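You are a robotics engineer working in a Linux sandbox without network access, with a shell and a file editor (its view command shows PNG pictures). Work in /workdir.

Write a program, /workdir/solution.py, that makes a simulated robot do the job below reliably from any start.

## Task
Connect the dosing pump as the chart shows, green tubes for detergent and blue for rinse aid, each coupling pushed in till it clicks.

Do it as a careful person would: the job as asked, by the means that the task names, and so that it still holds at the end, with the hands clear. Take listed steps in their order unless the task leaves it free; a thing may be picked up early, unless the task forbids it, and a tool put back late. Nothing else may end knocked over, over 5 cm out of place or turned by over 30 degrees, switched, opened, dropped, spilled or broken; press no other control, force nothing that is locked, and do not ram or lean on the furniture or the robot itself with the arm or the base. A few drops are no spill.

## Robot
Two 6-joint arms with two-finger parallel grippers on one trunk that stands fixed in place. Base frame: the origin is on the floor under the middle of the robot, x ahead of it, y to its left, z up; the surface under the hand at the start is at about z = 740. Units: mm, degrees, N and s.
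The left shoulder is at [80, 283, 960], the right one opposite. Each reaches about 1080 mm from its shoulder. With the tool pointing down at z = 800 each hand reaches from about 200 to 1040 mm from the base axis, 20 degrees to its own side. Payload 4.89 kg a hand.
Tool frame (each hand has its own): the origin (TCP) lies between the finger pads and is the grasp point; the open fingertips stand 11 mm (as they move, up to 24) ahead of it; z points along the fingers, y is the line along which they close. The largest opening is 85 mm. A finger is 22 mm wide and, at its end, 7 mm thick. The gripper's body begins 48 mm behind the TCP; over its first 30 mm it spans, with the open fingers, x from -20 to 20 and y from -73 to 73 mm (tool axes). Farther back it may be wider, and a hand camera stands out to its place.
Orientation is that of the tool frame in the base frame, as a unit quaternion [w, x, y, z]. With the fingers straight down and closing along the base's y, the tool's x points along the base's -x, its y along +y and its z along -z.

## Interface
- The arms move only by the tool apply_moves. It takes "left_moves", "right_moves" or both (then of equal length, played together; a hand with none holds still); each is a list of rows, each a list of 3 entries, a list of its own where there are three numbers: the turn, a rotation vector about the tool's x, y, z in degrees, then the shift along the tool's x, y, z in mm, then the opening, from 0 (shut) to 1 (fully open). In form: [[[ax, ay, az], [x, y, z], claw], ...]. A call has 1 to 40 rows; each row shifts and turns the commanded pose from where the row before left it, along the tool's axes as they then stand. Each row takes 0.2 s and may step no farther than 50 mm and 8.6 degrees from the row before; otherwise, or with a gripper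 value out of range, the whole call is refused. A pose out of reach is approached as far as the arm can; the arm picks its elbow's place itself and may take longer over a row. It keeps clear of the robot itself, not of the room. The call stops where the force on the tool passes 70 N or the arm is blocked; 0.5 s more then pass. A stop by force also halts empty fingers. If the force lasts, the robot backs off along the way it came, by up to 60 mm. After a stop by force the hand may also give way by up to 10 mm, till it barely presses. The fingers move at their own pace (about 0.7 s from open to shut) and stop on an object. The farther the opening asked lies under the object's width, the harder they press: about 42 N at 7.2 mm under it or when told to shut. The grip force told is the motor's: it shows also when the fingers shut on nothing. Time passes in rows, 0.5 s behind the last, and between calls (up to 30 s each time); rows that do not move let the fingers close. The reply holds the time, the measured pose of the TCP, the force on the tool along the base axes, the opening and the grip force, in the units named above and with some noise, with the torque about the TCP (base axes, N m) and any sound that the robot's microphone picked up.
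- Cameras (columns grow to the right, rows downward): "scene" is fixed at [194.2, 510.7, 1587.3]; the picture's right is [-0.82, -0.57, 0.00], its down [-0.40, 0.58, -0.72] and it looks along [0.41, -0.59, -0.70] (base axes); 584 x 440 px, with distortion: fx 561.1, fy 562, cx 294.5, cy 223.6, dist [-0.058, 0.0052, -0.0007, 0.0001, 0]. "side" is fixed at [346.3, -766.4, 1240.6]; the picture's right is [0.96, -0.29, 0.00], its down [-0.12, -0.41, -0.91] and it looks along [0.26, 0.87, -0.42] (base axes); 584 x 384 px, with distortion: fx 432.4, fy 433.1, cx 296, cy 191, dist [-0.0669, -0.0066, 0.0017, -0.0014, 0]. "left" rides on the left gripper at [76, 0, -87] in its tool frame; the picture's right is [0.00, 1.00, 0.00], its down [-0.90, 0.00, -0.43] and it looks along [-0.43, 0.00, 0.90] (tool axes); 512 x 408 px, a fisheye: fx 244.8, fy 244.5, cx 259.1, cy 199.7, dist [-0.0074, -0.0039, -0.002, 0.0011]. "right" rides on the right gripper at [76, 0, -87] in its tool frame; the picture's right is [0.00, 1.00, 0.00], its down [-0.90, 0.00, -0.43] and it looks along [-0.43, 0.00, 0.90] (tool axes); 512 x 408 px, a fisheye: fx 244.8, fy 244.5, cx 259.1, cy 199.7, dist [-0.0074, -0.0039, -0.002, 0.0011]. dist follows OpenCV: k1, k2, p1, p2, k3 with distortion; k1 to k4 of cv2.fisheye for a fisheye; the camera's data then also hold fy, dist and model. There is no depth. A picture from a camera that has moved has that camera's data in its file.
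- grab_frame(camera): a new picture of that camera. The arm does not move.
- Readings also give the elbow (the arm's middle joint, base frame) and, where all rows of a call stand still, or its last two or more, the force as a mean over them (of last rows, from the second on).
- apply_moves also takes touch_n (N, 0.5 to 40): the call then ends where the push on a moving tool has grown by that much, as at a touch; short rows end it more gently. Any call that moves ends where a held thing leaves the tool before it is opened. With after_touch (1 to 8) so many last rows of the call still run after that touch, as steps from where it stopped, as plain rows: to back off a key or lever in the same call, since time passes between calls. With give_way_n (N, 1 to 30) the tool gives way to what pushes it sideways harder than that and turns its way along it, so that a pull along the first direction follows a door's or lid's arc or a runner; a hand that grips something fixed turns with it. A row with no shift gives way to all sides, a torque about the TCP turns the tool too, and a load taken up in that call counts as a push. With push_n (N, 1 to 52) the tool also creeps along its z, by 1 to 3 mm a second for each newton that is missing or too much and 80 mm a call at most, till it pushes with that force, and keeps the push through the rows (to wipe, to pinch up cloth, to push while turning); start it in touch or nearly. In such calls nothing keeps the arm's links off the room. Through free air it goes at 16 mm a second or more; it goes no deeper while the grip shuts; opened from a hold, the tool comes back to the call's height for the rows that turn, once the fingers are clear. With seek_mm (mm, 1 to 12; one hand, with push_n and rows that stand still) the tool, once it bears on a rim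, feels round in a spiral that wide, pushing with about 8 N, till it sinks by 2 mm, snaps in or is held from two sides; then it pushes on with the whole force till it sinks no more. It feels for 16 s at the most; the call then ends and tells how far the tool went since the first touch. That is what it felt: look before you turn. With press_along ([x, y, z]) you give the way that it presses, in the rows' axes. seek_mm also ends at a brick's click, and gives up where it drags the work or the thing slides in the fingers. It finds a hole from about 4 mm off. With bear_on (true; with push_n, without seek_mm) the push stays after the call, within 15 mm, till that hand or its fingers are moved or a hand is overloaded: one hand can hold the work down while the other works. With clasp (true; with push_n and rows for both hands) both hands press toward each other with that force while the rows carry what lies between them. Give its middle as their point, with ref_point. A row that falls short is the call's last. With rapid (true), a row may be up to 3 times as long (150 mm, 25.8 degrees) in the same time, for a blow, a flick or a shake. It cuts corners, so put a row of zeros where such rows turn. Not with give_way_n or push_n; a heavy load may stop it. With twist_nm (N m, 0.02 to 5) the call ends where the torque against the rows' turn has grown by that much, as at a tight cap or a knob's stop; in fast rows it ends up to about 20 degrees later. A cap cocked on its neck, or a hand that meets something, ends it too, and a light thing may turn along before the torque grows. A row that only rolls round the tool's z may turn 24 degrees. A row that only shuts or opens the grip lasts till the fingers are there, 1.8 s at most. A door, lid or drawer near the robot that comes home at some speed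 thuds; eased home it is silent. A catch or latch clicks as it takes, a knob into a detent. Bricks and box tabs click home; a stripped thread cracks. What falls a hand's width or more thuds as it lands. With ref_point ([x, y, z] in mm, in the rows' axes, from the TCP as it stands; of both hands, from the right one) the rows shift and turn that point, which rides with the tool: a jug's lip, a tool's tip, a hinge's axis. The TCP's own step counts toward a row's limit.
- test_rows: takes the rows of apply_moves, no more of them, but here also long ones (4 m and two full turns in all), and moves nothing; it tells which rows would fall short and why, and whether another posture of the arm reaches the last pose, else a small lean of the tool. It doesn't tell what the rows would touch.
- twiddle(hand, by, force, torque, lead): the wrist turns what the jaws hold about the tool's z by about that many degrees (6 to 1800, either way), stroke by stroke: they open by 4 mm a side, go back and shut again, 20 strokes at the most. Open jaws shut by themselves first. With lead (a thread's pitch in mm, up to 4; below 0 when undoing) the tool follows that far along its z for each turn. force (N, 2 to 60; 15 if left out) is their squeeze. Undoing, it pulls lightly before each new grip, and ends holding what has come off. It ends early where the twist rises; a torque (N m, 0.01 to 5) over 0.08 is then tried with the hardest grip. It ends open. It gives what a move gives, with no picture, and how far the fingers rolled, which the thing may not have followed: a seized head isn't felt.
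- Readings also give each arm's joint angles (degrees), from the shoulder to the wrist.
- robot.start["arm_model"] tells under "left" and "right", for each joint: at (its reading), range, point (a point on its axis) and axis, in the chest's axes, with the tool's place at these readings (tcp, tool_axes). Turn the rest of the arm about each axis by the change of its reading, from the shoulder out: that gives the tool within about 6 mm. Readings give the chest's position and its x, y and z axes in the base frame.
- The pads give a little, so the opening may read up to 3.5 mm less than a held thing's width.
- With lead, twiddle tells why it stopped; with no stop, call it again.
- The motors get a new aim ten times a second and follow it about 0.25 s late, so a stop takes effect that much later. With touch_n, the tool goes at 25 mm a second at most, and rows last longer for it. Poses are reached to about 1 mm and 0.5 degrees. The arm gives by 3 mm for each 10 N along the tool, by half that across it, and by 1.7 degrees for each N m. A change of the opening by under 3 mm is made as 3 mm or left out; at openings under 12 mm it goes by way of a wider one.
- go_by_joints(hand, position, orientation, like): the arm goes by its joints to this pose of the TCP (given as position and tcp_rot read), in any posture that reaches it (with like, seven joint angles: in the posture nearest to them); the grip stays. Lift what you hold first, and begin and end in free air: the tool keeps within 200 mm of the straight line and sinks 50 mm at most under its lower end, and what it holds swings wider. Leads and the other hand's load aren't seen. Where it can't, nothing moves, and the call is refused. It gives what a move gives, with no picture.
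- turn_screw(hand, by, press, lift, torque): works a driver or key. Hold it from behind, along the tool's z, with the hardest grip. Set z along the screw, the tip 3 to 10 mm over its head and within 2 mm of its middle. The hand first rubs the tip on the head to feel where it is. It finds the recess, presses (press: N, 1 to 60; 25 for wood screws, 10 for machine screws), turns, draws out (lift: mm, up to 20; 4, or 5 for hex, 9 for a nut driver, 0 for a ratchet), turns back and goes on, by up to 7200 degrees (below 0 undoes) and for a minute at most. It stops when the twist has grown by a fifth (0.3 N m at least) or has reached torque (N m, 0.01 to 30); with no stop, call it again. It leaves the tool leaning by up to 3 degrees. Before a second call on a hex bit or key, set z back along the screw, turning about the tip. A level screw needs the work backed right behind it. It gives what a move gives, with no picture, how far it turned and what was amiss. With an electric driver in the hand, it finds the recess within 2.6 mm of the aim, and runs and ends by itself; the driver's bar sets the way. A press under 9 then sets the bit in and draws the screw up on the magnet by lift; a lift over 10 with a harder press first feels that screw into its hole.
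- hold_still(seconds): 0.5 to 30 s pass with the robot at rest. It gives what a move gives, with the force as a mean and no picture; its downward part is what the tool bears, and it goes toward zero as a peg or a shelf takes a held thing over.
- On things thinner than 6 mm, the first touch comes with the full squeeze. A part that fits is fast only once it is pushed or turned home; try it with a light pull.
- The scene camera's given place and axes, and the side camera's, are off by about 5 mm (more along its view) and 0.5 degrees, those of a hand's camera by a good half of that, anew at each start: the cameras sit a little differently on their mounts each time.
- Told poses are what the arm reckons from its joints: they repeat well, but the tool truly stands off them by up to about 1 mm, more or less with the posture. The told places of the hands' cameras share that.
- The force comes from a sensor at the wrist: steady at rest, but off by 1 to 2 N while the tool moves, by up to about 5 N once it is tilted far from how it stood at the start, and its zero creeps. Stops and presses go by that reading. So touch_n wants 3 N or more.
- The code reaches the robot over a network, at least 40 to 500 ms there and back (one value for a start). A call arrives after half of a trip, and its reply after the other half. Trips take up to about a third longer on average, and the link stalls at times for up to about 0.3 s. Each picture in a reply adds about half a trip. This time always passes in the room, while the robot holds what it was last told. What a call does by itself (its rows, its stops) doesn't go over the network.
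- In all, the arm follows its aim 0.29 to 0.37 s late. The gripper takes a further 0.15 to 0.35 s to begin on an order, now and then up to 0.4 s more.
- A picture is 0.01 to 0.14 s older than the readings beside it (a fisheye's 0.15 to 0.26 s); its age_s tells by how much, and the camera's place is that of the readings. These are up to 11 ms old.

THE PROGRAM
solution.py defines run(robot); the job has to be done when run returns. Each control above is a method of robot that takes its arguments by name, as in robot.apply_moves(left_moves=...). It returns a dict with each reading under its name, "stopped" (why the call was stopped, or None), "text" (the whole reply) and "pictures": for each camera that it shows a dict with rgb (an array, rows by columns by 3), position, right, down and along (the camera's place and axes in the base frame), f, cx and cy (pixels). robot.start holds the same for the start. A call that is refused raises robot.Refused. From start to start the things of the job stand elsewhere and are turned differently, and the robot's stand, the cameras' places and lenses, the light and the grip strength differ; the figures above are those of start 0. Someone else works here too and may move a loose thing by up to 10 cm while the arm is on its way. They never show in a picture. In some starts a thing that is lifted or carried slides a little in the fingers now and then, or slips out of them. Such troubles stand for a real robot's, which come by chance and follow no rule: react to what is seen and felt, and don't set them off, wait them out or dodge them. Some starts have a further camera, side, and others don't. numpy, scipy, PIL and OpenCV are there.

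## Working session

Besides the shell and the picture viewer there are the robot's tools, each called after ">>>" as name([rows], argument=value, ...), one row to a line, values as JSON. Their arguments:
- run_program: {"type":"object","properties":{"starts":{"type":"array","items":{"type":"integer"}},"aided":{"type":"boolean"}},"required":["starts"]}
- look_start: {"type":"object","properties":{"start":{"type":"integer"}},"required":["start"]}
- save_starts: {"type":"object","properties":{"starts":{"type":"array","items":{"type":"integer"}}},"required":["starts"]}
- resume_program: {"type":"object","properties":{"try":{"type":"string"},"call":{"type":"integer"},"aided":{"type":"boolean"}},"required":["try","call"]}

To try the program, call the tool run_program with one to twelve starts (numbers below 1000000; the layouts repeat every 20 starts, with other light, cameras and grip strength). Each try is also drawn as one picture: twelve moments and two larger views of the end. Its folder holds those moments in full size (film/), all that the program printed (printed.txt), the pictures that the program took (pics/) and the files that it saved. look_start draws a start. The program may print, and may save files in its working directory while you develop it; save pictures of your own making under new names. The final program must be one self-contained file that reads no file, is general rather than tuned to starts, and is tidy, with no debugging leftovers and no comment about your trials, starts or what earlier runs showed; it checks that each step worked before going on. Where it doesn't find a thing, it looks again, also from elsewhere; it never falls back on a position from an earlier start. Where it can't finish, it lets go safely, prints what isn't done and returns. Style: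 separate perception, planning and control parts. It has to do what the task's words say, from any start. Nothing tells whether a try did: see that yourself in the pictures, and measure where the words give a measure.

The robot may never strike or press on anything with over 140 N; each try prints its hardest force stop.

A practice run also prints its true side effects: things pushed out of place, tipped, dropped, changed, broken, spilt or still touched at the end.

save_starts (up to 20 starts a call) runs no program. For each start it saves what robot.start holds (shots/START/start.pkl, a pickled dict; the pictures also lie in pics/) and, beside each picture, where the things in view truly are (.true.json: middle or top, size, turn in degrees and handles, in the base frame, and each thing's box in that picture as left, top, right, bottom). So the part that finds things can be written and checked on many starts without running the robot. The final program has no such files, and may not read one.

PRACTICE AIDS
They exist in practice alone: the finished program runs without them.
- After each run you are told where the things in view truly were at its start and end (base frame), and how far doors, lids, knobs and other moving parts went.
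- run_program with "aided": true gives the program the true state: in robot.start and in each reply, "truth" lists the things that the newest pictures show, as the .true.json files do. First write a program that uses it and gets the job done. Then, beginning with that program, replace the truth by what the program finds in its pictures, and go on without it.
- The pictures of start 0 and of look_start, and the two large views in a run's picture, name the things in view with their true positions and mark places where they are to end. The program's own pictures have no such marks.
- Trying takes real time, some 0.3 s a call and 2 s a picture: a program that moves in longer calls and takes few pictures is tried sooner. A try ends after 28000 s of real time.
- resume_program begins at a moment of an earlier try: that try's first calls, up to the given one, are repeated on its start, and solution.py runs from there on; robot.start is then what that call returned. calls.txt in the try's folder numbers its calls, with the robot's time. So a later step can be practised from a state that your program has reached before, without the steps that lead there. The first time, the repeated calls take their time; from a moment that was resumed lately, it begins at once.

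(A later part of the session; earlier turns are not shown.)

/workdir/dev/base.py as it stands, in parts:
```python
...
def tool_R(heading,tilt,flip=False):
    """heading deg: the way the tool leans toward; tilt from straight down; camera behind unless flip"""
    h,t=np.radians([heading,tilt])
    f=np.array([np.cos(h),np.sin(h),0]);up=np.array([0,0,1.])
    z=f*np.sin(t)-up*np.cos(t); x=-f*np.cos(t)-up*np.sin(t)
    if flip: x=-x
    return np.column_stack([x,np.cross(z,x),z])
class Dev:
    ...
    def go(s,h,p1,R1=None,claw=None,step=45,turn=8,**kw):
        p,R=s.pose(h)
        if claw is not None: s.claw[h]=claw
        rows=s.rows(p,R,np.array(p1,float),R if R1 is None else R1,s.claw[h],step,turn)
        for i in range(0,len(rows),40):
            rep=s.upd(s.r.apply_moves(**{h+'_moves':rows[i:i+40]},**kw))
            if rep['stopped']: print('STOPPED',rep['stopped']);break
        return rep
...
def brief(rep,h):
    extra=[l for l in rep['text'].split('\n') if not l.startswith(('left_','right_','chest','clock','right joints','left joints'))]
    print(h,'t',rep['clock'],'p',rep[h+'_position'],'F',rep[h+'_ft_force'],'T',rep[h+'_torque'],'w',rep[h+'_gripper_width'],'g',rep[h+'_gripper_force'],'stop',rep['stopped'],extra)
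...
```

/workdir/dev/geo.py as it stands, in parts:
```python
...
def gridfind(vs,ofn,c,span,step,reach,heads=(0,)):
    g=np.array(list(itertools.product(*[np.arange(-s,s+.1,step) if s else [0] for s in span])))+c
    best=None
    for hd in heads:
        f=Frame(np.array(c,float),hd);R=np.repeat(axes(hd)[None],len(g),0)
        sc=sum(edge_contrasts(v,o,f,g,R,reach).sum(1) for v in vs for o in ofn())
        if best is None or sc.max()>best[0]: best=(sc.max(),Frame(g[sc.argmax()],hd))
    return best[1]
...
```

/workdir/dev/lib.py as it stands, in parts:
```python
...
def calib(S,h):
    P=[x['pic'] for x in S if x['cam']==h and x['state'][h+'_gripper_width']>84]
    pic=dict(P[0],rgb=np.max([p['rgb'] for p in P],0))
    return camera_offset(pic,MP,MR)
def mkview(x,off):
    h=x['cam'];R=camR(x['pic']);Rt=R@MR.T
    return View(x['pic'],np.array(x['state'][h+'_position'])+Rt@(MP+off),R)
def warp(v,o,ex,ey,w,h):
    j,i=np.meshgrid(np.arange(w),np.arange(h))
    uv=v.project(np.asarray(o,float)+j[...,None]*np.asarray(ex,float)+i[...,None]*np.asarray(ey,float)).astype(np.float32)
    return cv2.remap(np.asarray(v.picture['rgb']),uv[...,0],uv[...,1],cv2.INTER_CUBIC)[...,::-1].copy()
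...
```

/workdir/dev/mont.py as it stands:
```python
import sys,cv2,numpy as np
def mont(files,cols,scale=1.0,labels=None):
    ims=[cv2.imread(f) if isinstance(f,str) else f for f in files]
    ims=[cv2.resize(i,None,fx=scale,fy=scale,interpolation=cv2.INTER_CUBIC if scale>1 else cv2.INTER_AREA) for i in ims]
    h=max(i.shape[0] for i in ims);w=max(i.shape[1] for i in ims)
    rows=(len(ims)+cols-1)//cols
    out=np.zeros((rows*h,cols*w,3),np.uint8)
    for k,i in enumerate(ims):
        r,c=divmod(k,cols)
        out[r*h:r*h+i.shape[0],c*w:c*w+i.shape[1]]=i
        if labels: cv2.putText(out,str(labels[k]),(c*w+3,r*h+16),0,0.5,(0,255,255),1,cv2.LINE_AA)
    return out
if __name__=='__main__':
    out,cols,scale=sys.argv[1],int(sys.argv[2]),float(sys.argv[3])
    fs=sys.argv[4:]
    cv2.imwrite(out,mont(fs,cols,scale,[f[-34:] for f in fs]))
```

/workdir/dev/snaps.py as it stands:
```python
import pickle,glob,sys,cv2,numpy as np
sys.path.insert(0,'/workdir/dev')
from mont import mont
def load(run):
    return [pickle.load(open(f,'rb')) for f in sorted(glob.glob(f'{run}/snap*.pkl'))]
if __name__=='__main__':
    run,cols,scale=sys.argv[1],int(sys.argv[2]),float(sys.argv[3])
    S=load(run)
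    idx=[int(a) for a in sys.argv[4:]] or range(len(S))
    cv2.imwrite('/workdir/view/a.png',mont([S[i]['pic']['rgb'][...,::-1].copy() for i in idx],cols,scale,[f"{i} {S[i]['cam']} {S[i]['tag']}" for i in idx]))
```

View /workdir/view/a.png

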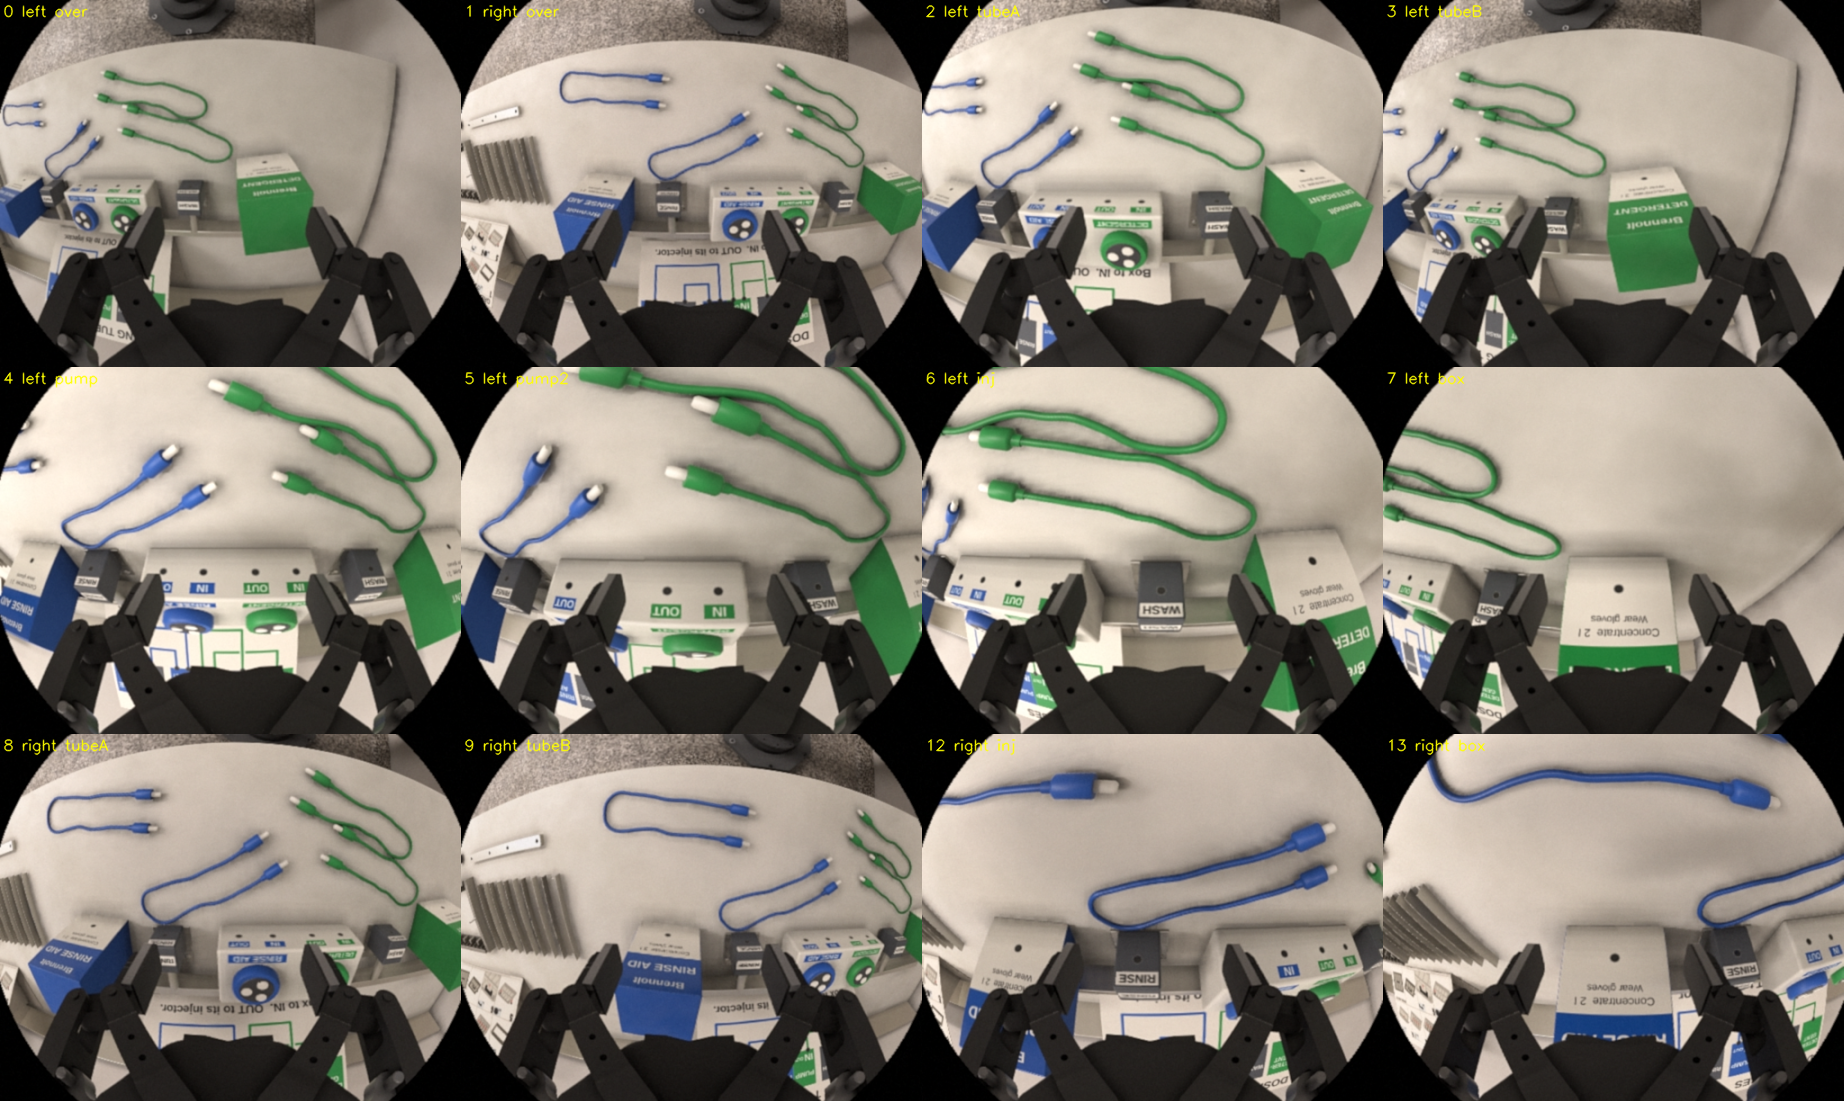

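```bash
cd /workdir; python3 - <<'E'
import json,glob,pickle,numpy as np
for s in range(20):
    T=json.load(open(glob.glob(f'shots/{s}/pics/*scene.true.json')[0]))
    allT={}
    for f in glob.glob(f'shots/{s}/pics/*.true.json'):
        t=json.load(open(f))
        for x in (t if isinstance(t,list) else t.get('things',[])): allT[(x['name'],tuple(x.get('centre',x.get('top',[0]))))]=x
    print(s,[(k[0][:3],k[1][:2],v['yaw']+90) for k,v in allT.items() if k[0].endswith('box')], sorted({k[0] for k in allT}) if s<1 else '')
S=pickle.load(open('shots/0/start.pkl','rb'));print(S['arm_model']['left'])
E
cat > dev/e6.py <<'E'
def run(robot):
    d=Dev(robot); T=robot.start['truth']
    b=[t for t in T if t['name'].startswith('det')][0]; c=np.array(b['centre'],float); print(b)
    R=tool_R(90,40); d.claw['left']=0
    d.go('right',[450,-400,1100],tool_R(0,0))
    p=c+[-35,-110,0]; p[2]=1000
    d.go('left',p,R); p[2]=800; d.go('left',p,R,touch_n=6)
    for i in range(8):
        p=p+[0,15,0]; r=d.go('left',p,R,step=5); brief(r,'left')
    d.go('left',p+[0,-40,0],R); d.go('left',p+[0,-40,250],R)
E
cat dev/base.py dev/e6.py > solution.py
```

```text
0 [('det', (706.0, 389.0), 16.0), ('rin', (711.0, -305.0), 4.0)] ['blue coupling', 'blue dosing tube', 'detergent box', 'green coupling', 'green dosing tube', 'rinse aid box']
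1 [('rin', (761.0, -386.0), -12.0), ('det', (789.0, 237.0), -5.0)] 
2 [('det', (724.0, 310.0), 28.0), ('rin', (716.0, -349.0), 23.0)] 
3 [('det', (691.0, 285.0), 8.0), ('rin', (730.0, -412.0), -7.0)] 
4 [('rin', (617.0, -281.0), -11.0), ('det', (639.0, 383.0), 3.0)] 
5 [('rin', (813.0, -328.0), -14.0), ('det', (811.0, 366.0), 0.0)] 
6 [('det', (791.0, 271.0), 2.0), ('rin', (757.0, -415.0), -14.0)] 
7 [('rin', (704.0, -306.0), 4.0), ('det', (702.0, 333.0), 6.0)] 
8 [('det', (624.0, 410.0), 0.0), ('rin', (607.0, -254.0), -14.0)] 
9 [('det', (630.0, 239.0), -6.0), ('rin', (639.0, -389.0), -4.0)] 
10 [('det', (734.0, 273.0), 0.0), ('rin', (768.0, -378.0), -1.0)] 
11 [('det', (640.0, 395.0), -9.0), ('rin', (657.0, -261.0), 6.0)] 
12 [('rin', (646.0, -281.0), -5.0), ('det', (681.0, 369.0), 13.0)] 
13 [('rin', (752.0, -340.0), -13.0), ('det', (773.0, 301.0), -3.0)] 
14 [('det', (692.0, 291.0), 0.0), ('rin', (678.0, -339.0), 19.0)] 
15 [('det', (734.0, 284.0), 1.0), ('rin', (748.0, -356.0), -10.0)] 
16 [('rin', (669.0, -394.0), -6.0), ('det', (678.0, 256.0), -14.0)] 
17 [('det', (786.0, 413.0), 7.0), ('rin', (801.0, -267.0), -16.0)] 
18 [('det', (661.0, 256.0), 29.0), ('rin', (646.0, -416.0), -4.0)] 
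19 [('rin', (797.0, -408.0), -7.0), ('det', (836.0, 288.0), 6.0)] 
{'at': [-8.32, 12.38, 0.0, 91.89, 104.18, 90.04, -8.27], 'range': [[-170.0, 170.0], [-95.0, 112.0], [0.0, 0.0], [2.0, 164.0], [-66.0, 273.0], [-170.0, 170.0], [-175.0, 175.0]], 'point': [[60.0, 420.0, 0.0], [80.0, 283.5, 0.0], [80.0, 283.5, 0.0], [151.1, 426.2, 415.1], [527.1, 481.2, 318.5], [545.4, 355.5, 318.5], [644.2, 370.1, 218.3]], 'axis': [[0.0, 0.0, -1.0], [-0.1447, 0.9895, 0.0], [0.0, 0.0, 0.0], [-0.1447, 0.9895, 0.0], [0.1447, -0.9895, 0.0], [0.9895, 0.1447, -0.0015], [0.0016, -0.0005, 1.0]], 'slides': [False, False, False, False, False, False, False], 'tcp': [644.0, 370.1, 76.3], 'tool_axes': [[-1.0, -0.0008, 0.0016], [-0.0008, 1.0, 0.0005], [-0.0016, 0.0005, -1.0]]}
```

>>> run_program(starts=[3], aided=true)

```text
start 3: the program ran to its end; ended at 30 s after 13 calls; force stops 0; side effects: none; picture: runs/007_start3/film.png
truly, at the start (base frame, mm): green dosing tube middle [511.0, 71.0, 744.0]; green coupling middle [449.0, -38.0, 748.0], turned -174.0 degrees; green coupling middle [496.0, -61.0, 748.0], turned -49.0 degrees; green dosing tube middle [598.0, 121.0, 744.0]; green coupling middle [529.0, 11.0, 748.0], turned 169.0 degrees; green coupling middle [577.0, -7.0, 748.0], turned -139.0 degrees; blue dosing tube middle [482.0, -419.0, 744.0]; blue coupling middle [474.0, -289.0, 748.0], turned -169.0 degrees; blue coupling middle [526.0, -297.0, 748.0], turned -155.0 degrees; blue dosing tube middle [634.0, -227.0, 744.0]; blue coupling middle [554.0, -132.0, 748.0], turned -107.0 degrees; blue coupling middle [595.0, -101.0, 748.0], turned -98.0 degrees; detergent box middle [691.0, 285.0, 825.0], turned -82.0 degrees; rinse aid box middle [730.0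, -412.0, 825.0], turned -97.0 degrees
truly, at the end (base frame, mm): green dosing tube middle [511.0, 71.0, 744.0]; green coupling middle [449.0, -38.0, 748.0], turned -174.0 degrees; green coupling middle [496.0, -61.0, 748.0], turned -49.0 degrees; green dosing tube middle [598.0, 121.0, 744.0]; green coupling middle [529.0, 11.0, 748.0], turned 169.0 degrees; green coupling middle [577.0, -7.0, 748.0], turned -139.0 degrees; blue dosing tube middle [482.0, -419.0, 744.0]; blue coupling middle [474.0, -289.0, 748.0], turned -169.0 degrees; blue coupling middle [526.0, -297.0, 748.0], turned -155.0 degrees; blue dosing tube middle [634.0, -227.0, 744.0]; blue coupling middle [554.0, -132.0, 748.0], turned -107.0 degrees; blue coupling middle [595.0, -101.0, 748.0], turned -98.0 degrees; detergent box middle [705.0, 359.0, 825.0], turned -113.0 degrees; rinse aid box middle [730.0, -412.0, 825.0], turned -97.0 degrees
{'name': 'detergent box', 'centre': [691.0, 285.0, 825.0], 'size': [110.0, 109.0, 170.0], 'yaw': -82.0, 'tilt': 0, 'foot_top_z': [740.0, 910.0]}
left t 15.5 p [655.7, 189.7, 799.8] F [-1.0, -2.6, -0.2] T [0.36, -0.16, -0.08] w 0.0 g 28.2 stop None []
left t 17.1 p [655.5, 203.7, 800.6] F [-3.0, -7.3, 0.1] T [0.29, -0.13, -0.01] w 0.0 g 28.1 stop None []
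left t 18.8 p [656.1, 218.9, 800.0] F [-2.5, -8.6, 0.2] T [0.18, -0.12, -0.01] w 0.0 g 28.6 stop None []
left t 20.4 p [656.0, 234.7, 800.6] F [-1.8, -9.7, 2.1] T [0.26, -0.13, -0.08] w 0.0 g 27.6 stop None []
left t 22.1 p [656.0, 250.2, 799.5] F [-3.1, -9.5, 2.6] T [0.21, -0.15, -0.05] w 0.0 g 28.4 stop None []
left t 23.6 p [656.1, 264.9, 800.1] F [-3.3, -9.0, 0.9] T [0.22, -0.12, -0.03] w 0.0 g 28.6 stop None []
left t 25.2 p [655.9, 280.0, 800.9] F [-3.1, -9.0, 1.8] T [0.26, -0.1, -0.01] w 0.0 g 28.5 stop None []
left t 26.9 p [656.3, 295.1, 799.7] F [-3.4, -8.4, 1.4] T [0.28, -0.17, -0.09] w 0.0 g 28.1 stop None []
```

```bash
cd /workdir; ls runs/005_start2; python3 dev/snaps.py runs/005_start2 4 0.9
```

```text
calls.txt
film
film.png
pics
printed.txt
snap000.pkl
snap001.pkl
snap002.pkl
snap003.pkl
snap004.pkl
snap005.pkl
snap006.pkl
snap007.pkl
snap008.pkl
snap009.pkl
snap010.pkl
snap011.pkl
snap012.pkl
snap013.pkl
snap014.pkl
snap015.pkl
snap016.pkl
solution.py
```

View /workdir/view/a.png

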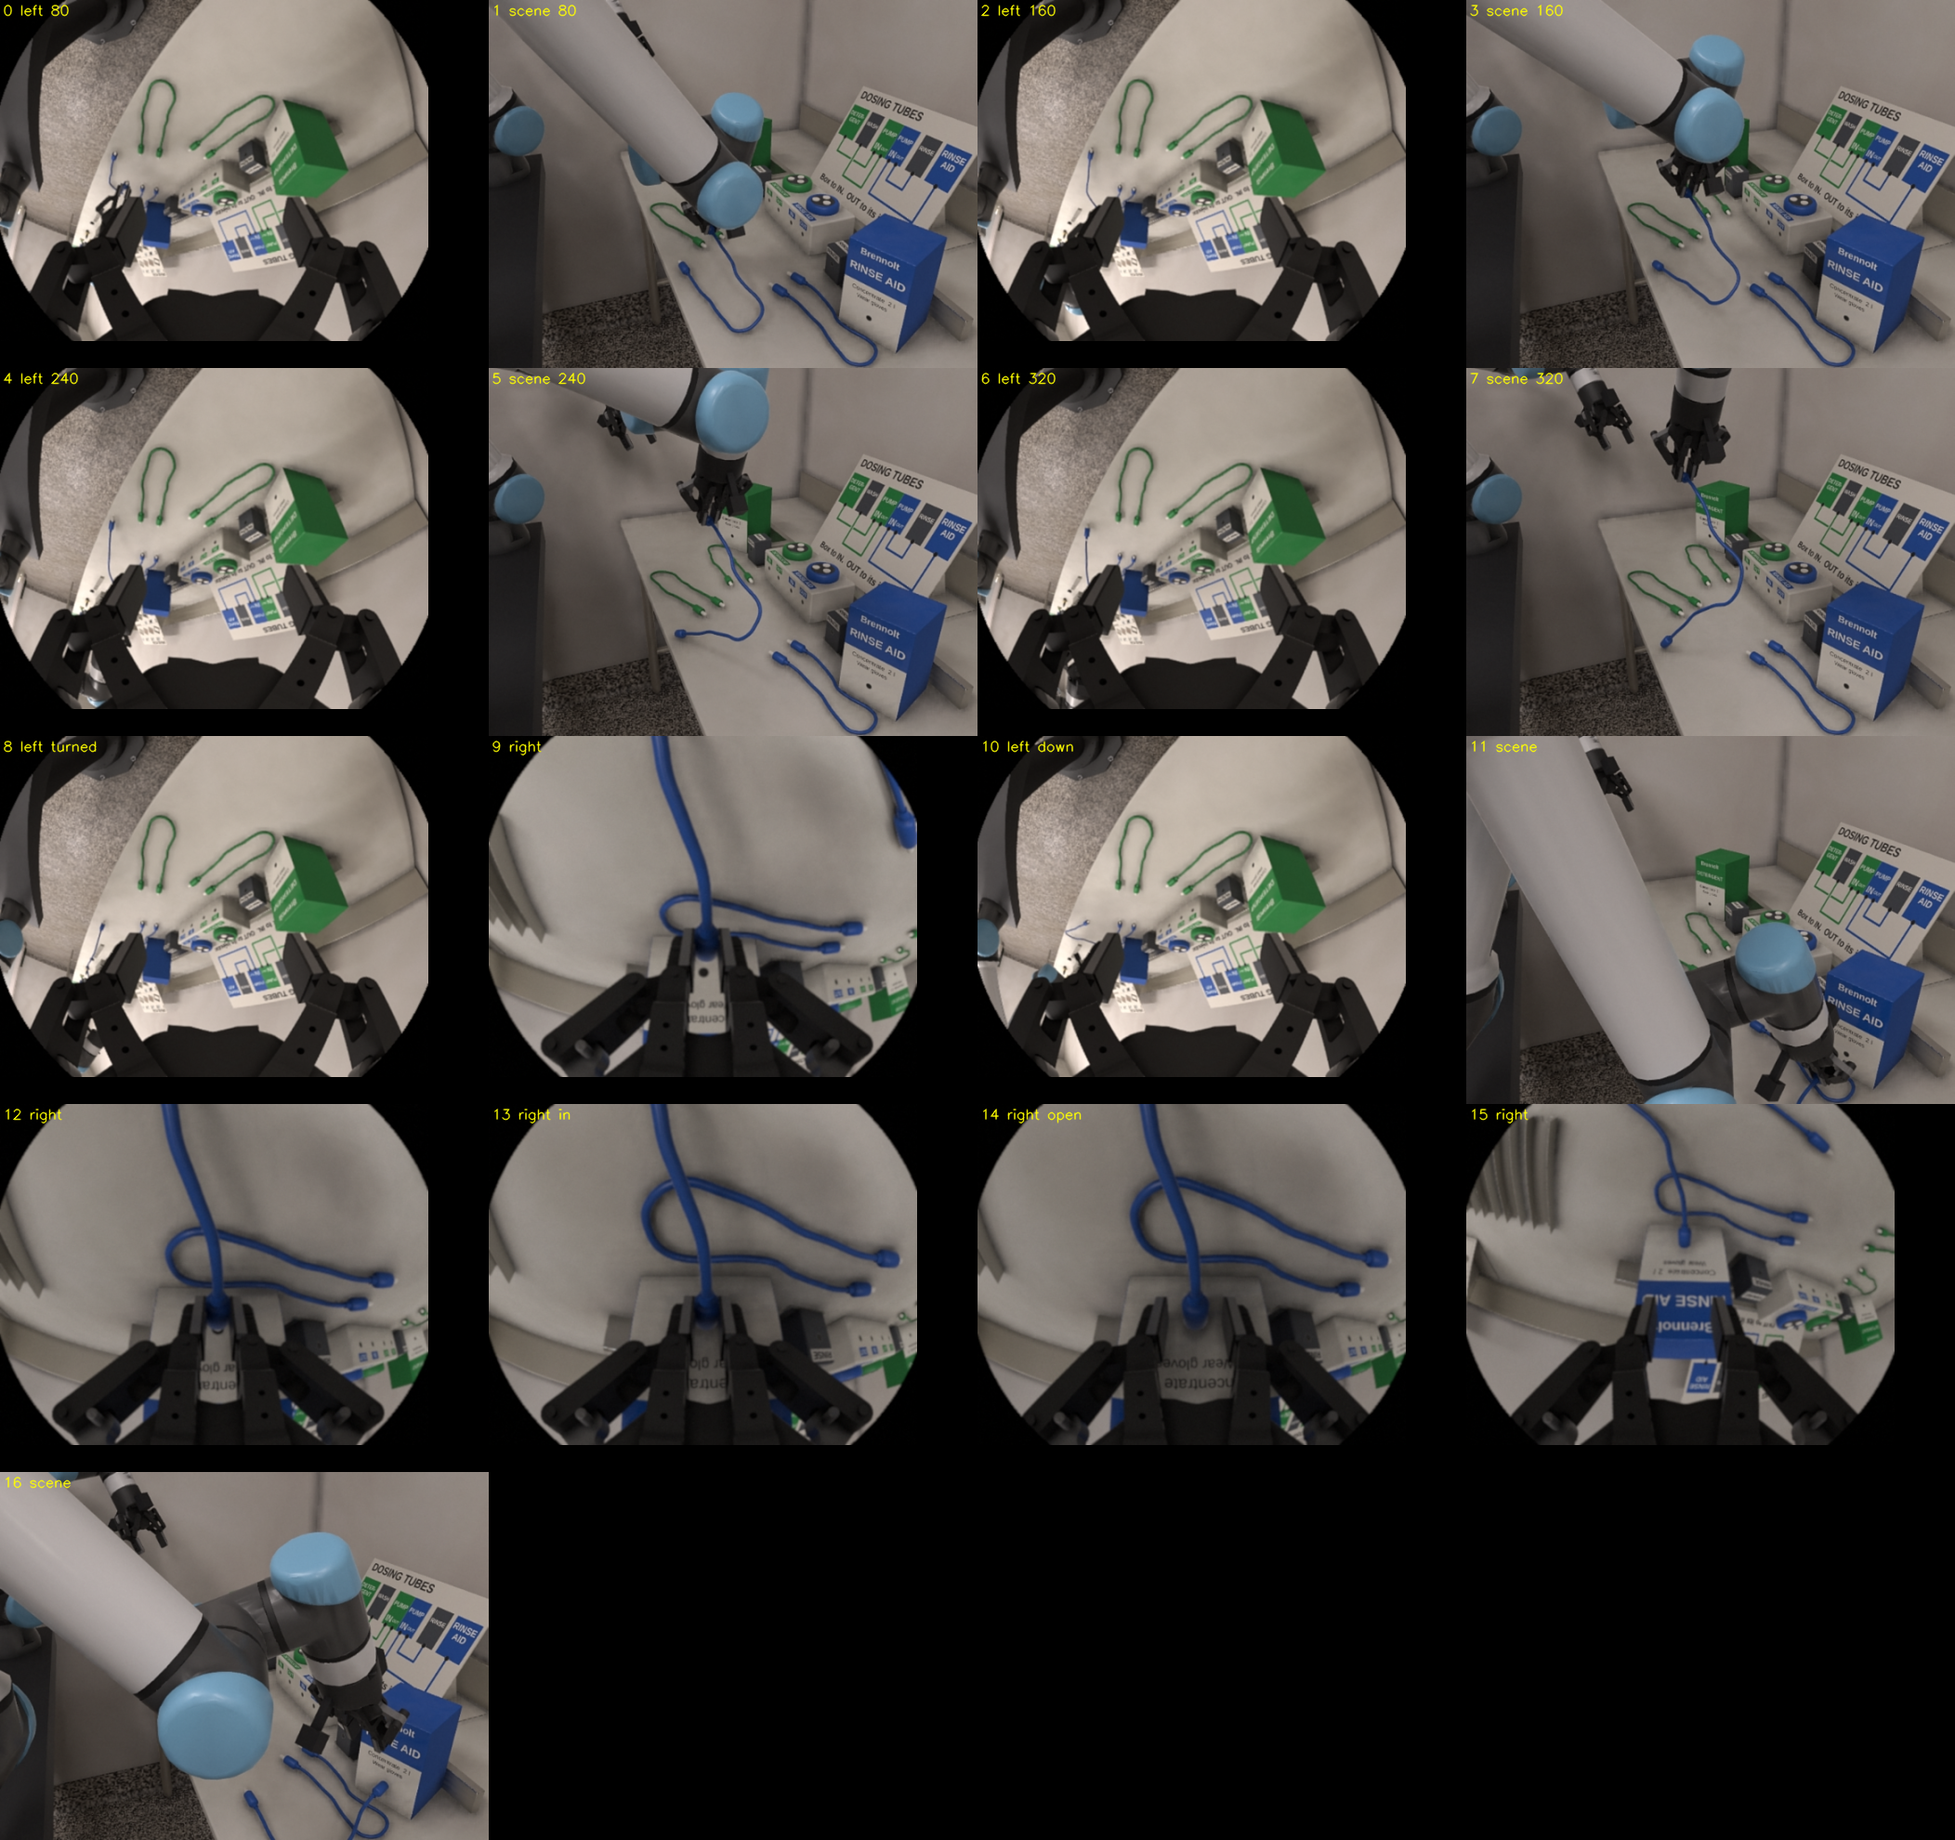

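```bash
cd /workdir; cat > dev/t1.py <<'E'
from lib import *
from geo import *
ims=[]
for s in (1,3,6):
    S=load(f'runs/006_start{s}');T=pickle.load(open(f'runs/006_start{s}/truth.pkl','rb'))
    off={h:calib(S,h)[0] for h in('left','right')};V=[mkview(x,off[x['cam']]) for x in S]
    bx={t['name'][0]:t for t in T if t['name'].endswith('box')}
    mid=(np.array(bx['d']['centre'])+bx['r']['centre'])/2
    f0=gridfind([V[4],V[5],V[10],V[11]],pumpo,[mid[0]-25,mid[1],778],(40,40,0),3,4,(0,))
    f=fit([V[2],V[4],V[5],V[6]],pumpo,f0,(4,3,3,2,0),rounds=20); print(f,off)
    for k in (2,0):
        im=warp(V[k],f.at(150,150,50),[0,-.5,0],[-.5,0,0],600,400)
        for sgn in (1,-1):
            for r in (22,34): cv2.circle(im,(300-sgn*116,180),2*r,(0,0,255),1)
        ims.append(im)
    ims.append(warp(V[5],f.at(0,120,50),[0,-.2,0],[0,0,-.2],600,400))
cv2.imwrite('view/a.png',mont(ims,3))
E
python3 dev/t1.py
```

```text
Frame(origin=array([738.43226872, -69.96396622, 778.29240845]), heading=np.float64(0.04024017816638545), pitch=np.float64(0.0)) {'left': array([-2.61167571, -0.20965083, -2.09560803]), 'right': array([-1.37802315,  1.59657877, -1.78674285])}
Frame(origin=array([688.768734  , -69.22921072, 778.29537658]), heading=np.float64(-0.10495584583586133), pitch=np.float64(0.0)) {'left': array([-1.42833636, -0.9535325 , -4.03327675]), 'right': array([ 1.42107173,  1.82015095, -4.74225974])}
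Frame(origin=array([741.59278539, -71.24786053, 779.66576713]), heading=np.float64(-0.2744950714621163), pitch=np.float64(0.0)) {'left': array([-0.35795586,  0.29479232, -0.81999083]), 'right': array([ 4.07355568, -1.6336294 , -3.87680254])}
```

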